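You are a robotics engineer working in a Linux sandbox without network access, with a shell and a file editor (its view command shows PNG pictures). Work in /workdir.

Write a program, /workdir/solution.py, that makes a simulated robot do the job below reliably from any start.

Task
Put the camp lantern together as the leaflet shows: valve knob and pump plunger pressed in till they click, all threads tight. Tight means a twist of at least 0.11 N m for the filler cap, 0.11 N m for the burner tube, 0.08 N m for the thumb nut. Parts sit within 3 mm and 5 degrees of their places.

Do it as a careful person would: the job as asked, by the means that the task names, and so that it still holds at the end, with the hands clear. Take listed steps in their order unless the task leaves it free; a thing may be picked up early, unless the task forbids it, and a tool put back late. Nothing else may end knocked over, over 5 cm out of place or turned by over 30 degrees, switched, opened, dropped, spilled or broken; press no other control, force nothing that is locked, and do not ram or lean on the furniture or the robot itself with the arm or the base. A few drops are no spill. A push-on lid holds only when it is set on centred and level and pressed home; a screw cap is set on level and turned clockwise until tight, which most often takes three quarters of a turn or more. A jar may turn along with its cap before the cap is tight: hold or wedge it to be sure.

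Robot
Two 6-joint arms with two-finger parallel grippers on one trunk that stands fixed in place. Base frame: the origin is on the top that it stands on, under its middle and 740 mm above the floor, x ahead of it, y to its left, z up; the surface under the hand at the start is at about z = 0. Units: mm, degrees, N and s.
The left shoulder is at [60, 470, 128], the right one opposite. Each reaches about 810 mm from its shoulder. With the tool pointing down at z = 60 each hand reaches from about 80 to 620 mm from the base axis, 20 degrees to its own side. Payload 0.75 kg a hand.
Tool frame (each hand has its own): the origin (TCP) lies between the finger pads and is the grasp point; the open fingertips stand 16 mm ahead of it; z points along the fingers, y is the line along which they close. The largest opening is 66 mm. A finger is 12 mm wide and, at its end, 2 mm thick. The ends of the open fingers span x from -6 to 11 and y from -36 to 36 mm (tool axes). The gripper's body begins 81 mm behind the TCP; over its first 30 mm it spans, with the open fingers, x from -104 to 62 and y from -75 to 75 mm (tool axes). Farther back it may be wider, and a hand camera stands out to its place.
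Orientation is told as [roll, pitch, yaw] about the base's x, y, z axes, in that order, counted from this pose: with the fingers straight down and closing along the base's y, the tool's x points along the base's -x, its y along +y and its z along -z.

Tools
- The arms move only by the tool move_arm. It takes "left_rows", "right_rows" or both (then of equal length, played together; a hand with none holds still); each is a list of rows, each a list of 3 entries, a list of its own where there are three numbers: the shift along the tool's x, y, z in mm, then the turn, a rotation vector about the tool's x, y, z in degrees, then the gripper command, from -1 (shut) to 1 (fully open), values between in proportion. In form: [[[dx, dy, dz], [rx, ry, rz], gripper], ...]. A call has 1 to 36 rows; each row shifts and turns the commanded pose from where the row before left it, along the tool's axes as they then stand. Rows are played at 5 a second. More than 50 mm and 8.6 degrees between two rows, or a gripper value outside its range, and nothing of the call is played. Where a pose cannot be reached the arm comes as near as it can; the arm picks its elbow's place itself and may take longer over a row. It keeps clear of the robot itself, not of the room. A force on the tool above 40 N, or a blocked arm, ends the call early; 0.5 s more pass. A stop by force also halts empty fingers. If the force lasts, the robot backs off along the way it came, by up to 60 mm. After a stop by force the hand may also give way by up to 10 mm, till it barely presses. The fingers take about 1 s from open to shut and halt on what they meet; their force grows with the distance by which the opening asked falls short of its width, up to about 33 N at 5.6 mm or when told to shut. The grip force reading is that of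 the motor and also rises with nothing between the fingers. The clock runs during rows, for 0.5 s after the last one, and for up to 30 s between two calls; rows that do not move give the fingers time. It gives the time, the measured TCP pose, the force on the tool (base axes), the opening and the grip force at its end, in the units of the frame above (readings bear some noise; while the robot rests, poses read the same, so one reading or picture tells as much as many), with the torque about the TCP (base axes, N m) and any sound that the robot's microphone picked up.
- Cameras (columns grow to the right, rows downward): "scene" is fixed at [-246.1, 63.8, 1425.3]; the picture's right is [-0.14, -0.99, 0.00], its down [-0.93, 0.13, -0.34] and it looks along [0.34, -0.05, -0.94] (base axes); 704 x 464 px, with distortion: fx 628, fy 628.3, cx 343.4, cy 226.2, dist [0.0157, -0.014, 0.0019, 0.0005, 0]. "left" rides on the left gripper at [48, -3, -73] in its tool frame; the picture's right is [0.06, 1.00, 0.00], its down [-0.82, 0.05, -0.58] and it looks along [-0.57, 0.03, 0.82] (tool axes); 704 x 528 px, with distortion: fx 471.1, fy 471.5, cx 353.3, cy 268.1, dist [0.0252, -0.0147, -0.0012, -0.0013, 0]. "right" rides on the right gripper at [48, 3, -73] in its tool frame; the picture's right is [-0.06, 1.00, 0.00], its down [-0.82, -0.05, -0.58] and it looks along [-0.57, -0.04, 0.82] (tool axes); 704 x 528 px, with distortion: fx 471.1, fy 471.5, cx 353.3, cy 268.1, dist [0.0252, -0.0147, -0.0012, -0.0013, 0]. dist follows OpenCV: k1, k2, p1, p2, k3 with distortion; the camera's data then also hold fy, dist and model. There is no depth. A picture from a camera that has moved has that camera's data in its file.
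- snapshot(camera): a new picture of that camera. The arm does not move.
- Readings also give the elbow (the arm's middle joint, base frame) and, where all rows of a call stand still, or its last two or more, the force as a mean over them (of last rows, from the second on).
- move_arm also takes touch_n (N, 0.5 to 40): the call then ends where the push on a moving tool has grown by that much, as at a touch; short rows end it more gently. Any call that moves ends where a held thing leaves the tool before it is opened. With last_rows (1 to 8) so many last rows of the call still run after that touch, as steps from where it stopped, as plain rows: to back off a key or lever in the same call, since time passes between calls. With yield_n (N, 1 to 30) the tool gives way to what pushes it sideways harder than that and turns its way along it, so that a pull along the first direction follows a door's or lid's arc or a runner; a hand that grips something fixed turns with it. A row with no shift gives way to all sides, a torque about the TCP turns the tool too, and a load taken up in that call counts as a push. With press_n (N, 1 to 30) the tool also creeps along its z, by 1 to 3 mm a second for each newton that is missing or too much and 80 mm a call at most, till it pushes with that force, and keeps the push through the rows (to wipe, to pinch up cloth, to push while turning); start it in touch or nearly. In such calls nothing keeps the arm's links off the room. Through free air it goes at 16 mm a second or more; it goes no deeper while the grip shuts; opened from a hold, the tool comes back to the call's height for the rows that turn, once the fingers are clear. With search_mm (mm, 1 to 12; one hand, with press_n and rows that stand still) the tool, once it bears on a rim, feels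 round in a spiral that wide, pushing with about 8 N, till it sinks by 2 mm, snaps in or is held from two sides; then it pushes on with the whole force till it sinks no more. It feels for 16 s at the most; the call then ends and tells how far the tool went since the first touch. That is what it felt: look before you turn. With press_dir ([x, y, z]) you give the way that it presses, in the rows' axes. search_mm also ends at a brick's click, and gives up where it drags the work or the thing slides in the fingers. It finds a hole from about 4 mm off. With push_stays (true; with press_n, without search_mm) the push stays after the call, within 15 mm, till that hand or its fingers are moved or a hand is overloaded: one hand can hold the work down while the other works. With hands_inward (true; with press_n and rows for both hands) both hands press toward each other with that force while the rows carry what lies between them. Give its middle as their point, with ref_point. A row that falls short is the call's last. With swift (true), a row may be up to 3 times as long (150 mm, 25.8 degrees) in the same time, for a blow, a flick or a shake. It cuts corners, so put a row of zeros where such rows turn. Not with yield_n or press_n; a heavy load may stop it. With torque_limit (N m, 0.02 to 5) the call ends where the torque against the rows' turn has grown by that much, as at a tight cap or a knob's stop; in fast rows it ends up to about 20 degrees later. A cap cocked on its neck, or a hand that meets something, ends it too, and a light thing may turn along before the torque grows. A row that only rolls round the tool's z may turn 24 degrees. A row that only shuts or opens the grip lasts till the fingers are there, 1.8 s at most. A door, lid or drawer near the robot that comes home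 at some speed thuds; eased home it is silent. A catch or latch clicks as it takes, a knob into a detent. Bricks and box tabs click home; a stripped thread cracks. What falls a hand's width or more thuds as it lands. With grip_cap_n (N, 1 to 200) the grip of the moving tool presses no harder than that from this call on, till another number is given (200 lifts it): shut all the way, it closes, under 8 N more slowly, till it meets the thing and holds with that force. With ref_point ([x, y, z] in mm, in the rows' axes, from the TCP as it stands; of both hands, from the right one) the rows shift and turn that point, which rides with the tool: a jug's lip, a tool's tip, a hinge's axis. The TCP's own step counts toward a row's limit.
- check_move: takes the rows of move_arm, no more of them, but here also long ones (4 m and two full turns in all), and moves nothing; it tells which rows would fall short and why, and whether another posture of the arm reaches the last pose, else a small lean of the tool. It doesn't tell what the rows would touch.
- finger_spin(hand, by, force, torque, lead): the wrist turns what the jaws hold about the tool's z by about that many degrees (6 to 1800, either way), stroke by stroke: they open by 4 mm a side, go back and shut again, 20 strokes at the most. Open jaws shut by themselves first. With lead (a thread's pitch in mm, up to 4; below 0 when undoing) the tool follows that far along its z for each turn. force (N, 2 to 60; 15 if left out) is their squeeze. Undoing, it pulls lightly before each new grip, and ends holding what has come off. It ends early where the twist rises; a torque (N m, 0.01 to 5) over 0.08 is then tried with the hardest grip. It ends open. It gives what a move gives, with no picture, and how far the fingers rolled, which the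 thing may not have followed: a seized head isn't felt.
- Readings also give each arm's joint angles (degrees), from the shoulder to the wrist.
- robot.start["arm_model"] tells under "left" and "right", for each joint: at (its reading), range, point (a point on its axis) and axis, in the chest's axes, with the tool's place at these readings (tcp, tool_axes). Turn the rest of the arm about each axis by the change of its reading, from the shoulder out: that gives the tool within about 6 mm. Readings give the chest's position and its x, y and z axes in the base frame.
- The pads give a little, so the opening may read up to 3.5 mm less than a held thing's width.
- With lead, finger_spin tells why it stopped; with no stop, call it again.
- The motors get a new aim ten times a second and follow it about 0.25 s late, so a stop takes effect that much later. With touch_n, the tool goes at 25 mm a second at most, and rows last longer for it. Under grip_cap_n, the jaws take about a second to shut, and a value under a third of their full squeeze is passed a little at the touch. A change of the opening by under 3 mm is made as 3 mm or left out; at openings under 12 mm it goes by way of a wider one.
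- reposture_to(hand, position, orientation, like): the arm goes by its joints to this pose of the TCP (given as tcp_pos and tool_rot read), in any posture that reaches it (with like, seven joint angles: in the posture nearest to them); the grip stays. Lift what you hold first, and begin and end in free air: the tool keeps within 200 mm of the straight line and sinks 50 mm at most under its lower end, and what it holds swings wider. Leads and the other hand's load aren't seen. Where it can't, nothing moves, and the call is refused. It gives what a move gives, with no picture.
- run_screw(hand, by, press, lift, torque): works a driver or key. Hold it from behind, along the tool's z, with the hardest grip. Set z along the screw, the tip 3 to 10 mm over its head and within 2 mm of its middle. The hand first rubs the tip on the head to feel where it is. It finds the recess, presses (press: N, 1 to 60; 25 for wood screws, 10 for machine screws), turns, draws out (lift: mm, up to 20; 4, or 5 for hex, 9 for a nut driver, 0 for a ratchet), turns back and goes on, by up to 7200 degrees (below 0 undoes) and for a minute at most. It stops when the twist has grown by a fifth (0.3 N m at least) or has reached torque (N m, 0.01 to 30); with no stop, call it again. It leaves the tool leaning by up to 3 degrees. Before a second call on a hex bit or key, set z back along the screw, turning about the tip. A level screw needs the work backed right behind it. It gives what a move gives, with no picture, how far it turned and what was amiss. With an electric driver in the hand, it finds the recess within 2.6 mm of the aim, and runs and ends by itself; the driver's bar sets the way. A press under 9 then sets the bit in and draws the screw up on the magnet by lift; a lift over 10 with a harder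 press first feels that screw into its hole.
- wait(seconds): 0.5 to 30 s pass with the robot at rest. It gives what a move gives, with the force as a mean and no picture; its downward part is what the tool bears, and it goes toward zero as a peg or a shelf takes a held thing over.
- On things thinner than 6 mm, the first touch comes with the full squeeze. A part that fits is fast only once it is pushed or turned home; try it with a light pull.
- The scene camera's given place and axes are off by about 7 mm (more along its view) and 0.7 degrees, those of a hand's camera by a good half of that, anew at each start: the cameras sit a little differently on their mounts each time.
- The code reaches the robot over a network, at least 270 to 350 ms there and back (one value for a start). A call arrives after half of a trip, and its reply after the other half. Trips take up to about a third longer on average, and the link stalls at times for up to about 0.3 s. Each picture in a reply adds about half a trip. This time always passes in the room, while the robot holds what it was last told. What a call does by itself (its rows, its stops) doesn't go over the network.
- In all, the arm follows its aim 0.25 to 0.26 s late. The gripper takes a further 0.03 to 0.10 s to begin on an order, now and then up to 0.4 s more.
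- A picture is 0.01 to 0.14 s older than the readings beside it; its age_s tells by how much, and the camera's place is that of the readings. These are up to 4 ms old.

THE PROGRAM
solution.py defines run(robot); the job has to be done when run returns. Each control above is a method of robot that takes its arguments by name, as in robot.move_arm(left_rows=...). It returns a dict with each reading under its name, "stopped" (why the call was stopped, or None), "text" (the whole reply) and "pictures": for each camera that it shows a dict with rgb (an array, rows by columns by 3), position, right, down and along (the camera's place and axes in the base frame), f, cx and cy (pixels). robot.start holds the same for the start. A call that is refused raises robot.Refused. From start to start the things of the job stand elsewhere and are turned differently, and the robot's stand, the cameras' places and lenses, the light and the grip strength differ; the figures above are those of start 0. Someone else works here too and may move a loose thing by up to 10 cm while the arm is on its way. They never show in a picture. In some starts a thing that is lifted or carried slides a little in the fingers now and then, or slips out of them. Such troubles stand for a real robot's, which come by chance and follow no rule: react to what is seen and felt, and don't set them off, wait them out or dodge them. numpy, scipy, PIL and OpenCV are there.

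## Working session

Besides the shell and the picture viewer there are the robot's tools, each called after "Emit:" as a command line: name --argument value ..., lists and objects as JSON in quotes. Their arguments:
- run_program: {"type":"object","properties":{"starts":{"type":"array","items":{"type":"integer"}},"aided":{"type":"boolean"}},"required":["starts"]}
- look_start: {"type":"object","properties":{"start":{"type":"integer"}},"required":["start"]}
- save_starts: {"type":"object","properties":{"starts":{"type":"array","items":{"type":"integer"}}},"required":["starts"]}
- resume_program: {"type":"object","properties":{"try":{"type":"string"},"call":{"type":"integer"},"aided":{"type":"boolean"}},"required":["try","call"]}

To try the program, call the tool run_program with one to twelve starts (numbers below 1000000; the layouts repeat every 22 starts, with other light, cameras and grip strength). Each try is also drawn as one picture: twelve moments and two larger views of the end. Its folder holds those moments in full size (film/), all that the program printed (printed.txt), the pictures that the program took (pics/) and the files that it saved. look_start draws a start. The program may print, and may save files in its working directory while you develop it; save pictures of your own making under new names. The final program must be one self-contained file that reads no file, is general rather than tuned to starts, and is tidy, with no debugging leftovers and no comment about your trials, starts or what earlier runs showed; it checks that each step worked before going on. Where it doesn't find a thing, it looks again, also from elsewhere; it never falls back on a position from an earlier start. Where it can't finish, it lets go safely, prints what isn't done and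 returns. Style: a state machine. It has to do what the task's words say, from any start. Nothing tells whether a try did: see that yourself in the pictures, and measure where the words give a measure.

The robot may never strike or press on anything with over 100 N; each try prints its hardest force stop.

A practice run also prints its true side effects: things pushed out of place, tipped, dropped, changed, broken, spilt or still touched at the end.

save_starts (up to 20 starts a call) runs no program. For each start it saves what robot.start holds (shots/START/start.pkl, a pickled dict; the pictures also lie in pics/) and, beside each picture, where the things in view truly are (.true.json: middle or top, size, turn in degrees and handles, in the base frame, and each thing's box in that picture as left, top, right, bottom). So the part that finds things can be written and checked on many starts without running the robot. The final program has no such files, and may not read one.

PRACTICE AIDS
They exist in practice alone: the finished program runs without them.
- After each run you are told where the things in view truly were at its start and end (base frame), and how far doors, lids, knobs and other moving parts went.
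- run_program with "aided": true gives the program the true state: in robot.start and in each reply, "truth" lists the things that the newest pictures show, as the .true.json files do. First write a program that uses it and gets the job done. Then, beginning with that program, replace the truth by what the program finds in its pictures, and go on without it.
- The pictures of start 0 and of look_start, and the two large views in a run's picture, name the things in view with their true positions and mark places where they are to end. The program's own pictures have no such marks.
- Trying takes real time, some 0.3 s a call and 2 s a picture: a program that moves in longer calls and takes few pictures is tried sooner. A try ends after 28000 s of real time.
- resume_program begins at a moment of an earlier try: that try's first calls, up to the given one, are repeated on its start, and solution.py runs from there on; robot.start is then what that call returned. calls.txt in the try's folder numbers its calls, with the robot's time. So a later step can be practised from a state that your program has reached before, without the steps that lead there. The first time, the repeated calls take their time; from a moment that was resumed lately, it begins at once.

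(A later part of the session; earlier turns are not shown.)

Emit:
run_program --starts '[45,48,65,56,46,57,64,53,61]' --aided true

```text
start 45: the program ran to its end; ended at 779 s after 418 calls; force stops 0; side effects: none; picture: runs/024_start45/film.png
truly, at the start (base frame, mm): lantern tank middle [234.0, -97.0, 70.0], turned 6.0 degrees; steel collar middle [366.0, 145.0, 27.0], turned -141.0 degrees; burner pan middle [240.0, -432.0, 13.0], turned -88.0 degrees; mesh mantle middle [290.0, 80.0, 29.0], turned -90.0 degrees; lantern globe middle [304.0, -292.0, 56.0], turned -84.0 degrees; globe guard middle [385.0, -427.0, 53.0], turned -88.0 degrees; lantern hood middle [175.0, -274.0, 19.0], turned -93.0 degrees; filler cap middle [167.0, 135.0, 10.0], turned -50.0 degrees; valve knob middle [248.0, 148.0, 16.0], turned -168.0 degrees; pump plunger middle [397.0, 33.0, 10.0], turned -107.0 degrees; burner tube middle [360.0, 80.0, 71.0], turned -90.0 degrees; thumb nut middle [201.0, 63.0, 19.0], turned -55.0 degrees; green parts board middle [295.0, 150.0, 12.0], turned -90.0 degrees; blue parts board middle [312.0, -355.0, 3.0], turned -88.0 degrees; teal t-shirt middle [569.0, -313.0, 30.0], its own corners (two of the hem, then the upper outer ends) [[577.0, -351.0, 4.0], [522.0, -338.0, 1.0], [565.0, -250.0, 1.0], [635.0, -375.0, 1.0]], the middle of its top edge [611.0, -315.0, 3.0], 20% lying open; lantern leaflet middle [581.0, 210.0, 133.0], turned -92.0 degrees
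truly, at the end (base frame, mm): lantern tank middle [233.0, -89.0, 70.0], turned 3.0 degrees; steel collar middle [435.0, 193.0, 21.0], turned 52.0 degrees; burner pan middle [240.0, -432.0, 13.0], turned -88.0 degrees; mesh mantle middle [290.0, 81.0, 29.0], turned -90.0 degrees; lantern globe middle [304.0, -292.0, 56.0], turned -84.0 degrees; globe guard middle [385.0, -427.0, 53.0], turned -88.0 degrees; lantern hood middle [175.0, -274.0, 19.0], turned -93.0 degrees; filler cap middle [180.0, -92.0, 80.0], turned 171.0 degrees; valve knob middle [236.0, -143.0, 80.0], turned -55.0 degrees; pump plunger middle [286.0, -86.0, 53.0], turned 35.0 degrees; burner tube middle [360.0, 81.0, 71.0], turned -90.0 degrees; thumb nut middle [201.0, 63.0, 19.0], turned -55.0 degrees; blue parts board middle [312.0, -355.0, 3.0], turned -88.0 degrees; yellow plug lead middle [304.0, -567.0, 2.0]; yellow plug middle [172.0, -581.0, 6.0], turned 109.0 degrees; green parts board middle [295.0, 151.0, 12.0], turned -90.0 degrees
filler cap: the left arm fell short: out of reach
steel collar: the right arm fell short: out of reach
steel collar: the right arm fell short: out of reach
steel collar: no clear way for the left arm
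steel collar: the left arm fell short: out of reach
steel collar: the left arm cannot reach a pose
steel collar: the left arm fell short: out of reach
steel collar: the left arm fell short: out of reach
steel collar: the left arm fell short: out of reach
while letting go: the left arm fell short: out of reach
Not done: steel collar, burner pan, burner tube, mesh mantle, lantern globe, globe guard, lantern hood, thumb nut
calls 418 real 1112 cpu 103 MB 329 left ['steel collar']

start 48: the program ran to its end; ended at 246 s after 127 calls; force stops 8, the hardest at 40 N; side effects: none; picture: runs/024_start48/film.png
truly, at the start (base frame, mm): lantern tank middle [355.0, 1.0, 70.0], turned -82.0 degrees; steel collar middle [449.0, 353.0, 25.0], turned 157.0 degrees; burner pan middle [275.0, -334.0, 13.0], turned -91.0 degrees; mesh mantle middle [441.0, 84.0, 17.0], turned 174.0 degrees; lantern globe middle [450.0, -236.0, 56.0], turned -13.0 degrees; globe guard middle [404.0, -368.0, 53.0], turned 98.0 degrees; lantern hood middle [285.0, -186.0, 19.0], turned -91.0 degrees; filler cap middle [320.0, 232.0, 16.0], turned -5.0 degrees; valve knob middle [248.0, 238.0, 16.0], turned -118.0 degrees; pump plunger middle [360.0, 128.0, 13.0], turned -28.0 degrees; burner tube middle [410.0, 180.0, 71.0], turned -90.0 degrees; thumb nut middle [462.0, 206.0, 16.0], turned 44.0 degrees; green parts board middle [345.0, 250.0, 12.0], turned -90.0 degrees; blue parts board middle [351.0, -261.0, 3.0], turned -91.0 degrees; teal t-shirt middle [619.0, -213.0, 30.0], its own corners (two of the hem, then the upper outer ends) [[627.0, -251.0, 4.0], [572.0, -238.0, 1.0], [615.0, -150.0, 1.0], [685.0, -275.0, 1.0]], the middle of its top edge [661.0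, -215.0, 3.0], 20% lying open; lantern leaflet middle [625.0, 315.0, 133.0], turned -90.0 degrees
truly, at the end (base frame, mm): lantern tank middle [220.0, 30.0, 70.0], turned -104.0 degrees; steel collar middle [449.0, 353.0, 25.0], turned 157.0 degrees; burner pan middle [275.0, -334.0, 13.0], turned -91.0 degrees; mesh mantle middle [441.0, 84.0, 17.0], turned 174.0 degrees; lantern globe middle [450.0, -236.0, 56.0], turned -13.0 degrees; globe guard middle [404.0, -368.0, 53.0], turned 98.0 degrees; lantern hood middle [285.0, -186.0, 19.0], turned -91.0 degrees; filler cap middle [320.0, 232.0, 16.0], turned -5.0 degrees; valve knob middle [248.0, 238.0, 16.0], turned -118.0 degrees; pump plunger middle [360.0, 128.0, 13.0], turned -28.0 degrees; burner tube middle [410.0, 180.0, 71.0], turned -90.0 degrees; thumb nut middle [462.0, 206.0, 16.0], turned 44.0 degrees; yellow plug middle [222.0, -453.0, 6.0], turned -130.0 degrees; yellow plug middle [222.0, -481.0, 6.0], turned 109.0 degrees; white plug middle [222.0, -501.0, 6.0], turned 129.0 degrees; blue parts board middle [351.0, -261.0, 3.0], turned -91.0 degrees
tank: the right arm fell short: stopped in row 4 (right hand): the force on the tool passed its limit at 40 N (the readings are from after the stop); the commanded pose is now the measured one
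tank: the right arm fell short: stopped in row 5 (right hand): the force on the tool passed its limit at 40 N (the readings are from after the stop); the commanded pose is now the measured one
tank: the right arm fell short: stopped in row 7 (right hand): the force on the tool passed its limit at 40 N (the readings are from after the stop); the commanded pose is now the measured one
tank: the right arm fell short: stopped in row 6 (right hand): the force on the tool passed its limit at 40 N (the readings are from after the stop); the commanded pose is now the measured one
tank: it is not in the fingers as it should be
tank: the right arm fell short: stopped in row 5 (right hand): the force on the tool passed its limit at 40 N (the readings are from after the stop); the commanded pose is now the measured one
tank: the right arm fell short: stopped in row 9 (right hand): the force on the tool passed its limit at 40 N (the readings are from after the stop); the commanded pose is now the measured one
tank: the right arm fell short: stopped in row 6 (right hand): the force on the tool passed its limit at 40 N (the readings are from after the stop); the commanded pose is now the measured one
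while letting go: the right arm fell short: stopped in row 6 (right hand): the force on the tool passed its limit at 40 N (the readings are from after the stop); the commanded pose is now the measured one
Not done: pump plunger, valve knob, filler cap, steel collar, burner pan, burner tube, mesh mantle, lantern globe, globe guard, lantern hood, thumb nut
calls 127 real 523 cpu 78 MB 330 left ['tank']

start 65: the program ran to its end; ended at 217 s after 107 calls; force stops 8, the hardest at 40 N; side effects: camp tank is still touched; camp tank does not stay where it was left; picture: runs/024_start65/film.png
truly, at the start (base frame, mm): lantern tank middle [401.0, 7.0, 70.0], turned 4.0 degrees; steel collar middle [454.0, 297.0, 27.0], turned -47.0 degrees; burner pan middle [280.0, -345.0, 13.0], turned -87.0 degrees; mesh mantle middle [356.0, 145.0, 29.0], turned -129.0 degrees; lantern globe middle [433.0, -198.0, 56.0], turned 4.0 degrees; globe guard middle [439.0, -359.0, 53.0], turned -149.0 degrees; lantern hood middle [280.0, -197.0, 19.0], turned -87.0 degrees; filler cap middle [226.0, 243.0, 13.0], turned 54.0 degrees; valve knob middle [347.0, 215.0, 16.0], turned 104.0 degrees; pump plunger middle [397.0, 232.0, 16.0], turned 166.0 degrees; burner tube middle [410.0, 180.0, 71.0], turned -90.0 degrees; thumb nut middle [256.0, 161.0, 19.0], turned 75.0 degrees; green parts board middle [345.0, 250.0, 12.0], turned -90.0 degrees; blue parts board middle [352.0, -267.0, 3.0], turned -87.0 degrees; teal t-shirt middle [619.0, -213.0, 30.0], its own corners (two of the hem, then the upper outer ends) [[627.0, -251.0, 4.0], [572.0, -238.0, 1.0], [615.0, -150.0, 1.0], [685.0, -275.0, 1.0]], the middle of its top edge [661.0, -215.0, 3.0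], 20% lying open; lantern leaflet middle [625.0, 315.0, 133.0], turned -90.0 degrees
truly, at the end (base frame, mm): lantern tank middle [231.0, -23.0, 106.0], turned -11.0 degrees; steel collar middle [454.0, 297.0, 27.0], turned -47.0 degrees; burner pan middle [280.0, -345.0, 13.0], turned -87.0 degrees; mesh mantle middle [356.0, 145.0, 29.0], turned -129.0 degrees; lantern globe middle [433.0, -198.0, 56.0], turned 4.0 degrees; globe guard middle [439.0, -359.0, 53.0], turned -149.0 degrees; lantern hood middle [280.0, -197.0, 19.0], turned -87.0 degrees; valve knob middle [347.0, 215.0, 16.0], turned 104.0 degrees; pump plunger middle [397.0, 232.0, 16.0], turned 166.0 degrees; burner tube middle [410.0, 180.0, 71.0], turned -90.0 degrees; yellow plug middle [222.0, -453.0, 6.0], turned -130.0 degrees; blue parts board middle [352.0, -267.0, 3.0], turned -87.0 degrees; yellow plug middle [222.0, -481.0, 6.0], turned 109.0 degrees; white plug middle [222.0, -501.0, 6.0], turned 129.0 degrees; yellow plug lead middle [354.0, -467.0, 2.0]; white plug middle [222.0, -529.0, 6.0], turned 104.0 degrees
tank: it is not in the fingers as it should be
tank: the left arm fell short: stopped in row 8 (left hand): the force on the tool passed its limit at 40 N (the readings are from after the stop); the commanded pose is now the measured one
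tank: the left arm fell short: stopped in row 7 (left hand): the force on the tool passed its limit at 40 N (the readings are from after the stop); the commanded pose is now the measured one
tank: the left arm fell short: stopped in row 9 (left hand): the force on the tool passed its limit at 40 N (the readings are from after the stop); the commanded pose is now the measured one
tank: the left arm fell short: stopped in row 8 (left hand): the force on the tool passed its limit at 40 N (the readings are from after the stop); the commanded pose is now the measured one
tank: the left arm fell short: stopped in row 6 (left hand): the force on the tool passed its limit at 40 N (the readings are from after the stop); the commanded pose is now the measured one
tank: the left arm fell short: stopped in row 6 (left hand): the force on the tool passed its limit at 40 N (the readings are from after the stop); the commanded pose is now the measured one
tank: the left arm fell short: stopped in row 6 (left hand): the force on the tool passed its limit at 40 N (the readings are from after the stop); the commanded pose is now the measured one
while letting go: no clear way for the left arm
while letting go: no clear way for the left arm
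while letting go: no clear way for the left arm
while letting go: the left arm fell short: stopped in row 5 (left hand): the force on the tool passed its limit at 40 N (the readings are from after the stop); the commanded pose is now the measured one
Not done: pump plunger, valve knob, filler cap, steel collar, burner pan, burner tube, mesh mantle, lantern globe, globe guard, lantern hood, thumb nut
calls 107 real 474 cpu 68 MB 329 left ['tank']

start 56: the program ran to its end; ended at 1493 s after 848 calls; force stops 5, the hardest at 40 N; side effects: none; picture: runs/024_start56/film.png
truly, at the start (base frame, mm): lantern tank middle [365.0, -90.0, 70.0], turned 166.0 degrees; steel collar middle [405.0, 210.0, 27.0], turned -90.0 degrees; burner pan middle [285.0, -435.0, 13.0], turned -90.0 degrees; mesh mantle middle [340.0, 80.0, 29.0], turned -90.0 degrees; lantern globe middle [430.0, -285.0, 56.0], turned -90.0 degrees; globe guard middle [426.0, -420.0, 53.0], turned -127.0 degrees; lantern hood middle [263.0, -294.0, 19.0], turned 174.0 degrees; filler cap middle [311.0, 213.0, 16.0], turned 67.0 degrees; valve knob middle [215.0, 110.0, 10.0], turned 178.0 degrees; pump plunger middle [367.0, 126.0, 16.0], turned -89.0 degrees; burner tube middle [410.0, 80.0, 71.0], turned -90.0 degrees; thumb nut middle [275.0, 80.0, 19.0], turned -90.0 degrees; green parts board middle [345.0, 150.0, 12.0], turned -90.0 degrees; blue parts board middle [360.0, -360.0, 3.0], turned -90.0 degrees; lantern leaflet middle [628.0, 153.0, 133.0], turned -89.0 degrees; teal t-shirt middle [619.0, -313.0, 30.0], its own corners (two of the hem, then the upper outer ends) [[627.0, -351.0, 4.0], [572.0, -338.0, 1.0], [615.0, -250.0, 1.0], [685.0, -375.0, 1.0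]], the middle of its top edge [661.0, -315.0, 3.0], 20% lying open
truly, at the end (base frame, mm): lantern tank middle [297.0, -137.0, 70.0], turned -157.0 degrees; steel collar middle [297.0, -137.0, 91.0], turned -149.0 degrees; burner pan middle [297.0, -137.0, 119.0], turned -47.0 degrees; mesh mantle middle [297.0, -137.0, 168.0], turned -98.0 degrees; lantern globe middle [297.0, -137.0, 166.0], turned -75.0 degrees; globe guard middle [426.0, -420.0, 53.0], turned -127.0 degrees; lantern hood middle [263.0, -295.0, 19.0], turned 175.0 degrees; filler cap middle [346.0, -116.0, 80.0], turned 17.0 degrees; valve knob middle [276.0, -87.0, 80.0], turned 148.0 degrees; pump plunger middle [248.0, -158.0, 53.0], turned 36.0 degrees; burner tube middle [297.0, -137.0, 191.0], turned -107.0 degrees; thumb nut middle [275.0, 80.0, 19.0], turned -90.0 degrees; blue parts board middle [360.0, -361.0, 3.0], turned -90.0 degrees; green parts board middle [345.0, 150.0, 12.0], turned -90.0 degrees
tank: the right arm fell short: stopped in row 3 (right hand): the force on the tool passed its limit at 40 N (the readings are from after the stop); the commanded pose is now the measured one
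tank: the right arm fell short: stopped in row 4 (right hand): the force on the tool passed its limit at 40 N (the readings are from after the stop); the commanded pose is now the measured one
tank: the right arm fell short: stopped in row 6 (right hand): the force on the tool passed its limit at 40 N (the readings are from after the stop); the commanded pose is now the measured one
tank: the right arm fell short: stopped in row 6 (right hand): the force on the tool passed its limit at 40 N (the readings are from after the stop); the commanded pose is now the measured one
tank: the right arm fell short: stopped in row 5 (right hand): the force on the tool passed its limit at 40 N (the readings are from after the stop); the commanded pose is now the measured one
pump plunger: no clear way for the left arm
pump plunger: no clear way for the left arm
pump plunger: no clear way for the left arm
pump plunger: no clear way for the left arm
pump plunger: no clear way for the left arm
pump plunger: the left arm fell short: out of reach
filler cap: the lantern is not where it was
steel collar: the right arm fell short: stopped in row 6 (right hand): the held thing left the tool; the commanded pose is now the measured one
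lantern globe: it is not in the fingers as it should be
globe guard: no clear way for the right arm
globe guard: no clear way for the right arm
globe guard: no clear way for the right arm
globe guard: no clear way for the right arm
globe guard: no clear way for the right arm
globe guard: no clear way for the right arm
globe guard: no clear way for the right arm
globe guard: no clear way for the right arm
while letting go: no clear way for the right arm
Not done: globe guard, lantern hood, thumb nut
calls 848 real 1752 cpu 194 MB 331 left ['globe guard']

start 46: the program ran to its end; ended at 1093 s after 621 calls; force stops 0; side effects: none; picture: runs/024_start46/film.png
truly, at the start (base frame, mm): lantern tank middle [306.0, -82.0, 70.0], turned -73.0 degrees; steel collar middle [367.0, 233.0, 27.0], turned -177.0 degrees; burner pan middle [292.0, -427.0, 13.0], turned -92.0 degrees; mesh mantle middle [283.0, 74.0, 29.0], turned 79.0 degrees; lantern globe middle [442.0, -282.0, 56.0], turned -92.0 degrees; globe guard middle [441.0, -455.0, 53.0], turned -179.0 degrees; lantern hood middle [270.0, -276.0, 19.0], turned 76.0 degrees; filler cap middle [353.0, 124.0, 16.0], turned -44.0 degrees; valve knob middle [254.0, 132.0, 16.0], turned 8.0 degrees; pump plunger middle [473.0, 12.0, 10.0], turned -92.0 degrees; burner tube middle [410.0, 80.0, 71.0], turned -90.0 degrees; thumb nut middle [223.0, 65.0, 15.0], turned 150.0 degrees; green parts board middle [345.0, 150.0, 12.0], turned -90.0 degrees; lantern leaflet middle [629.0, 172.0, 133.0], turned -90.0 degrees; blue parts board middle [370.0, -355.0, 3.0], turned -92.0 degrees
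truly, at the end (base frame, mm): lantern tank middle [303.0, -79.0, 70.0], turned -75.0 degrees; steel collar middle [303.0, -79.0, 91.0], turned -172.0 degrees; burner pan middle [303.0, -79.0, 119.0], turned -38.0 degrees; mesh mantle middle [303.0, -79.0, 168.0], turned 79.0 degrees; lantern globe middle [303.0, -79.0, 166.0], turned -47.0 degrees; globe guard middle [441.0, -455.0, 53.0], turned -179.0 degrees; lantern hood middle [270.0, -276.0, 19.0], turned 76.0 degrees; filler cap middle [290.0, -28.0, 80.0], turned 77.0 degrees; valve knob middle [251.0, -93.0, 80.0], turned -19.0 degrees; burner tube middle [303.0, -79.0, 191.0], turned -159.0 degrees; thumb nut middle [223.0, 65.0, 15.0], turned 151.0 degrees; green parts board middle [345.0, 151.0, 12.0], turned -90.0 degrees; blue parts board middle [370.0, -355.0, 3.0], turned -92.0 degrees
filler cap: the left arm cannot reach a pose
globe guard: no clear way for the right arm
globe guard: no clear way for the right arm
globe guard: no clear way for the right arm
globe guard: no clear way for the right arm
globe guard: no clear way for the right arm
globe guard: no clear way for the right arm
globe guard: no clear way for the right arm
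globe guard: no clear way for the right arm
while letting go: no clear way for the right arm
Not done: globe guard, lantern hood, thumb nut
calls 621 real 1473 cpu 149 MB 329 left ['globe guard']

start 57: the program ran to its end; ended at 245 s after 120 calls; force stops 4, the hardest at 40 N; side effects: camp pump is still touched; picture: runs/024_start57/film.png
truly, at the start (base frame, mm): lantern tank middle [386.0, -97.0, 70.0], turned 175.0 degrees; steel collar middle [386.0, 230.0, 27.0], turned 38.0 degrees; burner pan middle [275.0, -450.0, 13.0], turned -85.0 degrees; mesh mantle middle [296.0, 90.0, 29.0], turned -94.0 degrees; lantern globe middle [457.0, -275.0, 56.0], turned 75.0 degrees; globe guard middle [447.0, -411.0, 53.0], turned -95.0 degrees; lantern hood middle [256.0, -285.0, 19.0], turned 173.0 degrees; filler cap middle [229.0, 166.0, 14.0], turned -21.0 degrees; valve knob middle [298.0, 154.0, 16.0], turned 123.0 degrees; pump plunger middle [449.0, 108.0, 12.0], turned 98.0 degrees; burner tube middle [410.0, 80.0, 71.0], turned -90.0 degrees; thumb nut middle [393.0, 120.0, 19.0], turned -87.0 degrees; green parts board middle [345.0, 150.0, 12.0], turned -90.0 degrees; blue parts board middle [359.0, -362.0, 3.0], turned -87.0 degrees; lantern leaflet middle [625.0, 215.0, 133.0], turned -90.0 degrees; teal t-shirt middle [619.0, -313.0, 30.0], its own corners (two of the hem, then the upper outer ends) [[627.0, -351.0, 4.0], [572.0, -338.0, 1.0], [615.0, -250.0, 1.0], [685.0, -375.0, 1.0]], the middle of its top edge [661.0, -315.0, 3.0], 20% lying open
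truly, at the end (base frame, mm): lantern tank middle [344.0, -123.0, 70.0], turned 162.0 degrees; steel collar middle [386.0, 230.0, 27.0], turned 38.0 degrees; burner pan middle [275.0, -450.0, 13.0], turned -85.0 degrees; mesh mantle middle [296.0, 90.0, 29.0], turned -94.0 degrees; lantern globe middle [457.0, -275.0, 56.0], turned 75.0 degrees; globe guard middle [447.0, -411.0, 53.0], turned -95.0 degrees; lantern hood middle [256.0, -285.0, 19.0], turned 173.0 degrees; filler cap middle [229.0, 166.0, 14.0], turned -21.0 degrees; valve knob middle [298.0, 154.0, 16.0], turned 123.0 degrees; pump plunger middle [452.0, 106.0, 49.0], turned 97.0 degrees; burner tube middle [410.0, 80.0, 71.0], turned -90.0 degrees; thumb nut middle [393.0, 120.0, 19.0], turned -87.0 degrees; green parts board middle [345.0, 150.0, 12.0], turned -90.0 degrees; lantern leaflet middle [625.0, 215.0, 133.0], turned -90.0 degrees; blue parts board middle [359.0, -362.0, 3.0], turned -87.0 degrees; yellow plug middle [222.0, -581.0, 6.0], turned 109.0 degrees
tank: the right arm fell short: stopped in row 4 (right hand): the force on the tool passed its limit at 40 N (the readings are from after the stop); the commanded pose is now the measured one
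tank: the right arm fell short: stopped in row 5 (right hand): the force on the tool passed its limit at 40 N (the readings are from after the stop); the commanded pose is now the measured one
tank: the right arm fell short: stopped in row 4 (right hand): the force on the tool passed its limit at 40 N (the readings are from after the stop); the commanded pose is now the measured one
tank: the right arm fell short: stopped in row 5 (right hand): the force on the tool passed its limit at 40 N (the readings are from after the stop); the commanded pose is now the measured one
pump plunger: no clear way for the left arm
pump plunger: no clear way for the left arm
pump plunger: no clear way for the left arm
pump plunger: no clear way for the left arm
pump plunger: no clear way for the left arm
pump plunger: no clear way for the left arm
pump plunger: no clear way for the left arm
pump plunger: no clear way for the left arm
while letting go: no clear way for the left arm
while letting go: no clear way for the left arm
while letting go: no clear way for the left arm
while letting go: no clear way for the left arm
Not done: pump plunger, valve knob, filler cap, steel collar, burner pan, burner tube, mesh mantle, lantern globe, globe guard, lantern hood, thumb nut
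calls 120 real 504 cpu 82 MB 329 left ['pump plunger']

start 64: the program ran to its end; ended at 154 s after 74 calls; force stops 0; side effects: camp pump is still touched; picture: runs/024_start64/film.png
truly, at the start (base frame, mm): lantern tank middle [306.0, -82.0, 70.0], turned -88.0 degrees; steel collar middle [386.0, 223.0, 27.0], turned -75.0 degrees; burner pan middle [285.0, -435.0, 13.0], turned -90.0 degrees; mesh mantle middle [438.0, -16.0, 16.0], turned 4.0 degrees; lantern globe middle [413.0, -299.0, 56.0], turned -12.0 degrees; globe guard middle [441.0, -446.0, 53.0], turned 74.0 degrees; lantern hood middle [232.0, -268.0, 19.0], turned -63.0 degrees; filler cap middle [216.0, 127.0, 10.0], turned 167.0 degrees; valve knob middle [262.0, 218.0, 16.0], turned 163.0 degrees; pump plunger middle [368.0, 160.0, 16.0], turned -155.0 degrees; burner tube middle [410.0, 80.0, 71.0], turned -90.0 degrees; thumb nut middle [275.0, 80.0, 19.0], turned -90.0 degrees; green parts board middle [345.0, 150.0, 12.0], turned -90.0 degrees; blue parts board middle [360.0, -360.0, 3.0], turned -90.0 degrees; lantern leaflet middle [615.0, 195.0, 133.0], turned -86.0 degrees; teal t-shirt middle [619.0, -313.0, 30.0], its own corners (two of the hem, then the upper outer ends) [[627.0, -351.0, 4.0], [572.0, -338.0, 1.0], [615.0, -250.0, 1.0], [685.0, -375.0, 1.0]], the middle of its top edge [661.0, -315.0, 3.0], 20% lying open
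truly, at the end (base frame, mm): lantern tank middle [306.0, -82.0, 70.0], turned -88.0 degrees; steel collar middle [386.0, 223.0, 27.0], turned -75.0 degrees; burner pan middle [285.0, -435.0, 13.0], turned -90.0 degrees; mesh mantle middle [438.0, -16.0, 16.0], turned 4.0 degrees; lantern globe middle [413.0, -299.0, 56.0], turned -12.0 degrees; globe guard middle [441.0, -446.0, 53.0], turned 74.0 degrees; lantern hood middle [232.0, -268.0, 19.0], turned -63.0 degrees; filler cap middle [216.0, 127.0, 10.0], turned 167.0 degrees; valve knob middle [262.0, 218.0, 16.0], turned 163.0 degrees; pump plunger middle [370.0, 156.0, 52.0], turned 175.0 degrees; burner tube middle [410.0, 80.0, 71.0], turned -90.0 degrees; thumb nut middle [275.0, 80.0, 19.0], turned -90.0 degrees; green parts board middle [345.0, 150.0, 12.0], turned -90.0 degrees; lantern leaflet middle [615.0, 195.0, 133.0], turned -86.0 degrees; blue parts board middle [360.0, -360.0, 3.0], turned -90.0 degrees; yellow plug middle [222.0, -581.0, 6.0], turned 109.0 degrees
pump plunger: no clear way for the left arm
pump plunger: no clear way for the left arm
pump plunger: no clear way for the left arm
pump plunger: no clear way for the left arm
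pump plunger: no clear way for the left arm
pump plunger: no clear way for the left arm
pump plunger: no clear way for the left arm
pump plunger: no clear way for the left arm
while letting go: no clear way for the left arm
while letting go: no clear way for the left arm
while letting go: no clear way for the left arm
while letting go: no clear way for the left arm
Not done: pump plunger, valve knob, filler cap, steel collar, burner pan, burner tube, mesh mantle, lantern globe, globe guard, lantern hood, thumb nut
calls 74 real 430 cpu 82 MB 329 left ['pump plunger']

start 53: the program ran to its end; ended at 1422 s after 839 calls; force stops 7, the hardest at 40 N; side effects: none; picture: runs/024_start53/film.png
truly, at the start (base frame, mm): lantern tank middle [394.0, -73.0, 70.0], turned -165.0 degrees; steel collar middle [438.0, 223.0, 27.0], turned -69.0 degrees; burner pan middle [285.0, -435.0, 13.0], turned -90.0 degrees; mesh mantle middle [323.0, 84.0, 29.0], turned -152.0 degrees; lantern globe middle [443.0, -279.0, 56.0], turned 142.0 degrees; globe guard middle [442.0, -472.0, 53.0], turned -99.0 degrees; lantern hood middle [268.0, -268.0, 19.0], turned 163.0 degrees; filler cap middle [346.0, 191.0, 16.0], turned 31.0 degrees; valve knob middle [216.0, 157.0, 10.0], turned 105.0 degrees; pump plunger middle [373.0, 257.0, 13.0], turned 123.0 degrees; burner tube middle [410.0, 80.0, 71.0], turned -90.0 degrees; thumb nut middle [275.0, 80.0, 19.0], turned -90.0 degrees; green parts board middle [345.0, 150.0, 12.0], turned -90.0 degrees; blue parts board middle [360.0, -360.0, 3.0], turned -90.0 degrees; lantern leaflet middle [625.0, 215.0, 133.0], turned -90.0 degrees; teal t-shirt middle [619.0, -312.0, 30.0], its own corners (two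 of the hem, then the upper outer ends) [[627.0, -351.0, 4.0], [572.0, -338.0, 1.0], [615.0, -250.0, 1.0], [685.0, -375.0, 1.0]], the middle of its top edge [661.0, -315.0, 3.0], 20% lying open
truly, at the end (base frame, mm): lantern tank middle [344.0, -129.0, 70.0], turned 170.0 degrees; steel collar middle [343.0, -129.0, 91.0], turned -122.0 degrees; burner pan middle [344.0, -130.0, 119.0], turned -60.0 degrees; mesh mantle middle [344.0, -129.0, 168.0], turned -154.0 degrees; lantern globe middle [345.0, -130.0, 166.0], turned -179.0 degrees; globe guard middle [442.0, -472.0, 53.0], turned -99.0 degrees; lantern hood middle [268.0, -268.0, 19.0], turned 163.0 degrees; valve knob middle [353.0, -76.0, 80.0], turned 24.0 degrees; pump plunger middle [291.0, -121.0, 53.0], turned 33.0 degrees; burner tube middle [344.0, -129.0, 191.0], turned -124.0 degrees; thumb nut middle [275.0, 80.0, 19.0], turned -90.0 degrees; blue parts board middle [360.0, -360.0, 3.0], turned -90.0 degrees; green parts board middle [345.0, 150.0, 12.0], turned -90.0 degrees; teal t-shirt middle [619.0, -312.0, 30.0], its own corners (two of the hem, then the upper outer ends) [[627.0, -351.0, 4.0], [572.0, -338.0, 1.0], [615.0, -250.0, 1.0], [685.0, -375.0, 1.0]], the middle of its top edge [661.0, -315.0, 3.0], 20% lying open
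tank: the right arm fell short: stopped in row 5 (right hand): the force on the tool passed its limit at 40 N (the readings are from after the stop); the commanded pose is now the measured one
tank: the right arm fell short: stopped in row 4 (right hand): the force on the tool passed its limit at 40 N (the readings are from after the stop); the commanded pose is now the measured one
tank: the right arm fell short: stopped in row 4 (right hand): the force on the tool passed its limit at 40 N (the readings are from after the stop); the commanded pose is now the measured one
tank: the right arm fell short: stopped in row 5 (right hand): the force on the tool passed its limit at 40 N (the readings are from after the stop); the commanded pose is now the measured one
tank: the right arm fell short: stopped in row 4 (right hand): the force on the tool passed its limit at 40 N (the readings are from after the stop); the commanded pose is now the measured one
tank: the right arm fell short: stopped in row 5 (right hand): the force on the tool passed its limit at 40 N (the readings are from after the stop); the commanded pose is now the measured one
tank: the right arm fell short: stopped in row 5 (right hand): the force on the tool passed its limit at 40 N (the readings are from after the stop); the commanded pose is now the measured one
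globe guard: no clear way for the right arm
globe guard: no clear way for the right arm
globe guard: no clear way for the right arm
globe guard: no clear way for the right arm
globe guard: no clear way for the right arm
globe guard: no clear way for the right arm
globe guard: no clear way for the right arm
globe guard: no clear way for the right arm
while letting go: no clear way for the right arm
Not done: globe guard, lantern hood, thumb nut
calls 839 real 1712 cpu 190 MB 332 left ['globe guard']

start 61: the program ran to its end; ended at 1790 s after 1066 calls; force stops 0; side effects: none; picture: runs/024_start61/film.png
truly, at the start (base frame, mm): lantern tank middle [304.0, -87.0, 70.0], turned -97.0 degrees; steel collar middle [454.0, 197.0, 27.0], turned 166.0 degrees; burner pan middle [264.0, -452.0, 13.0], turned -113.0 degrees; mesh mantle middle [509.0, 102.0, 16.0], turned 91.0 degrees; lantern globe middle [425.0, -309.0, 56.0], turned 9.0 degrees; globe guard middle [419.0, -442.0, 53.0], turned -92.0 degrees; lantern hood middle [285.0, -291.0, 19.0], turned -92.0 degrees; filler cap middle [224.0, 209.0, 13.0], turned -25.0 degrees; valve knob middle [263.0, 130.0, 16.0], turned -60.0 degrees; pump plunger middle [342.0, 65.0, 16.0], turned 88.0 degrees; burner tube middle [410.0, 80.0, 71.0], turned -90.0 degrees; thumb nut middle [348.0, 235.0, 19.0], turned -57.0 degrees; blue parts board middle [351.0, -365.0, 3.0], turned -92.0 degrees; green parts board middle [345.0, 150.0, 12.0], turned -90.0 degrees; teal t-shirt middle [619.0, -312.0, 30.0], its own corners (two of the hem, then the upper outer ends) [[627.0, -351.0, 4.0], [572.0, -338.0, 1.0], [615.0, -250.0, 1.0], [685.0, -375.0, 1.0]], the middle of its top edge [661.0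, -315.0, 3.0], 20% lying open; lantern leaflet middle [630.0, 95.0, 133.0], turned -90.0 degrees
truly, at the end (base frame, mm): lantern tank middle [304.0, -77.0, 70.0], turned -111.0 degrees; steel collar middle [304.0, -77.0, 91.0], turned 77.0 degrees; burner pan middle [304.0, -77.0, 119.0], turned -61.0 degrees; mesh mantle middle [304.0, -77.0, 168.0], turned -17.0 degrees; lantern globe middle [305.0, -76.0, 166.0], turned 67.0 degrees; globe guard middle [304.0, -76.0, 163.0], turned -17.0 degrees; lantern hood middle [304.0, -78.0, 229.0], turned -67.0 degrees; valve knob middle [253.0, -58.0, 80.0], turned -123.0 degrees; pump plunger middle [285.0, -126.0, 53.0], turned 57.0 degrees; burner tube middle [304.0, -77.0, 191.0], turned -153.0 degrees; thumb nut middle [238.0, 72.0, 19.0], turned 127.0 degrees; blue parts board middle [351.0, -365.0, 3.0], turned -92.0 degrees; yellow plug middle [222.0, -553.0, 6.0], turned -130.0 degrees; yellow plug middle [222.0, -581.0, 6.0], turned 109.0 degrees; yellow plug lead middle [354.0, -567.0, 2.0]; white plug middle [222.0, -601.0, 6.0], turned 129.0 degrees
filler cap: the left arm cannot reach a pose
steel collar: the right arm fell short: out of reach
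thumb nut: it is not in the fingers as it should be
thumb nut: it is not in the fingers as it should be
thumb nut: it is not in the fingers as it should be
thumb nut: it is not in the fingers as it should be
thumb nut: there is no place to put it down
thumb nut: it is not in the fingers as it should be
thumb nut: no clear way for the right arm
thumb nut: it is not in the fingers as it should be
while letting go: no clear way for the right arm
Not done: thumb nut
calls 1066 real 2193 cpu 256 MB 330 left ['thumb nut']
```

```bash
cd /workdir; ls; wc -l src/*.py; ls -d tries/* 2>/dev/null | tail -15; cat dev/lg.sh
```

```text
dev
pics
runs
shots
solution.py
src
start0
    88 src/10_head.py
   231 src/20_shapes.py
   115 src/30_chain.py
   201 src/40_view.py
   260 src/50_world.py
   108 src/60_room.py
   286 src/70_arm.py
   354 src/80_plan.py
   179 src/84_find.py
   223 src/85_eyes.py
   461 src/90_job.py
  2506 total
#!/bin/bash
# usage: lg.sh run-glob [grep -v pattern] [width]
cd /workdir; d=$(ls -d runs/${1}* | tail -1); grep -Ev "${2:- track | try | aligned | gripped | stroke |== (approach|pick|leave|check|tighten|snug|deliver|carry|insert|set_down)}" $d/log.txt | sed -E 's/^ *//; s/ +/ /g' | cut -c1-${3:-150}
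```

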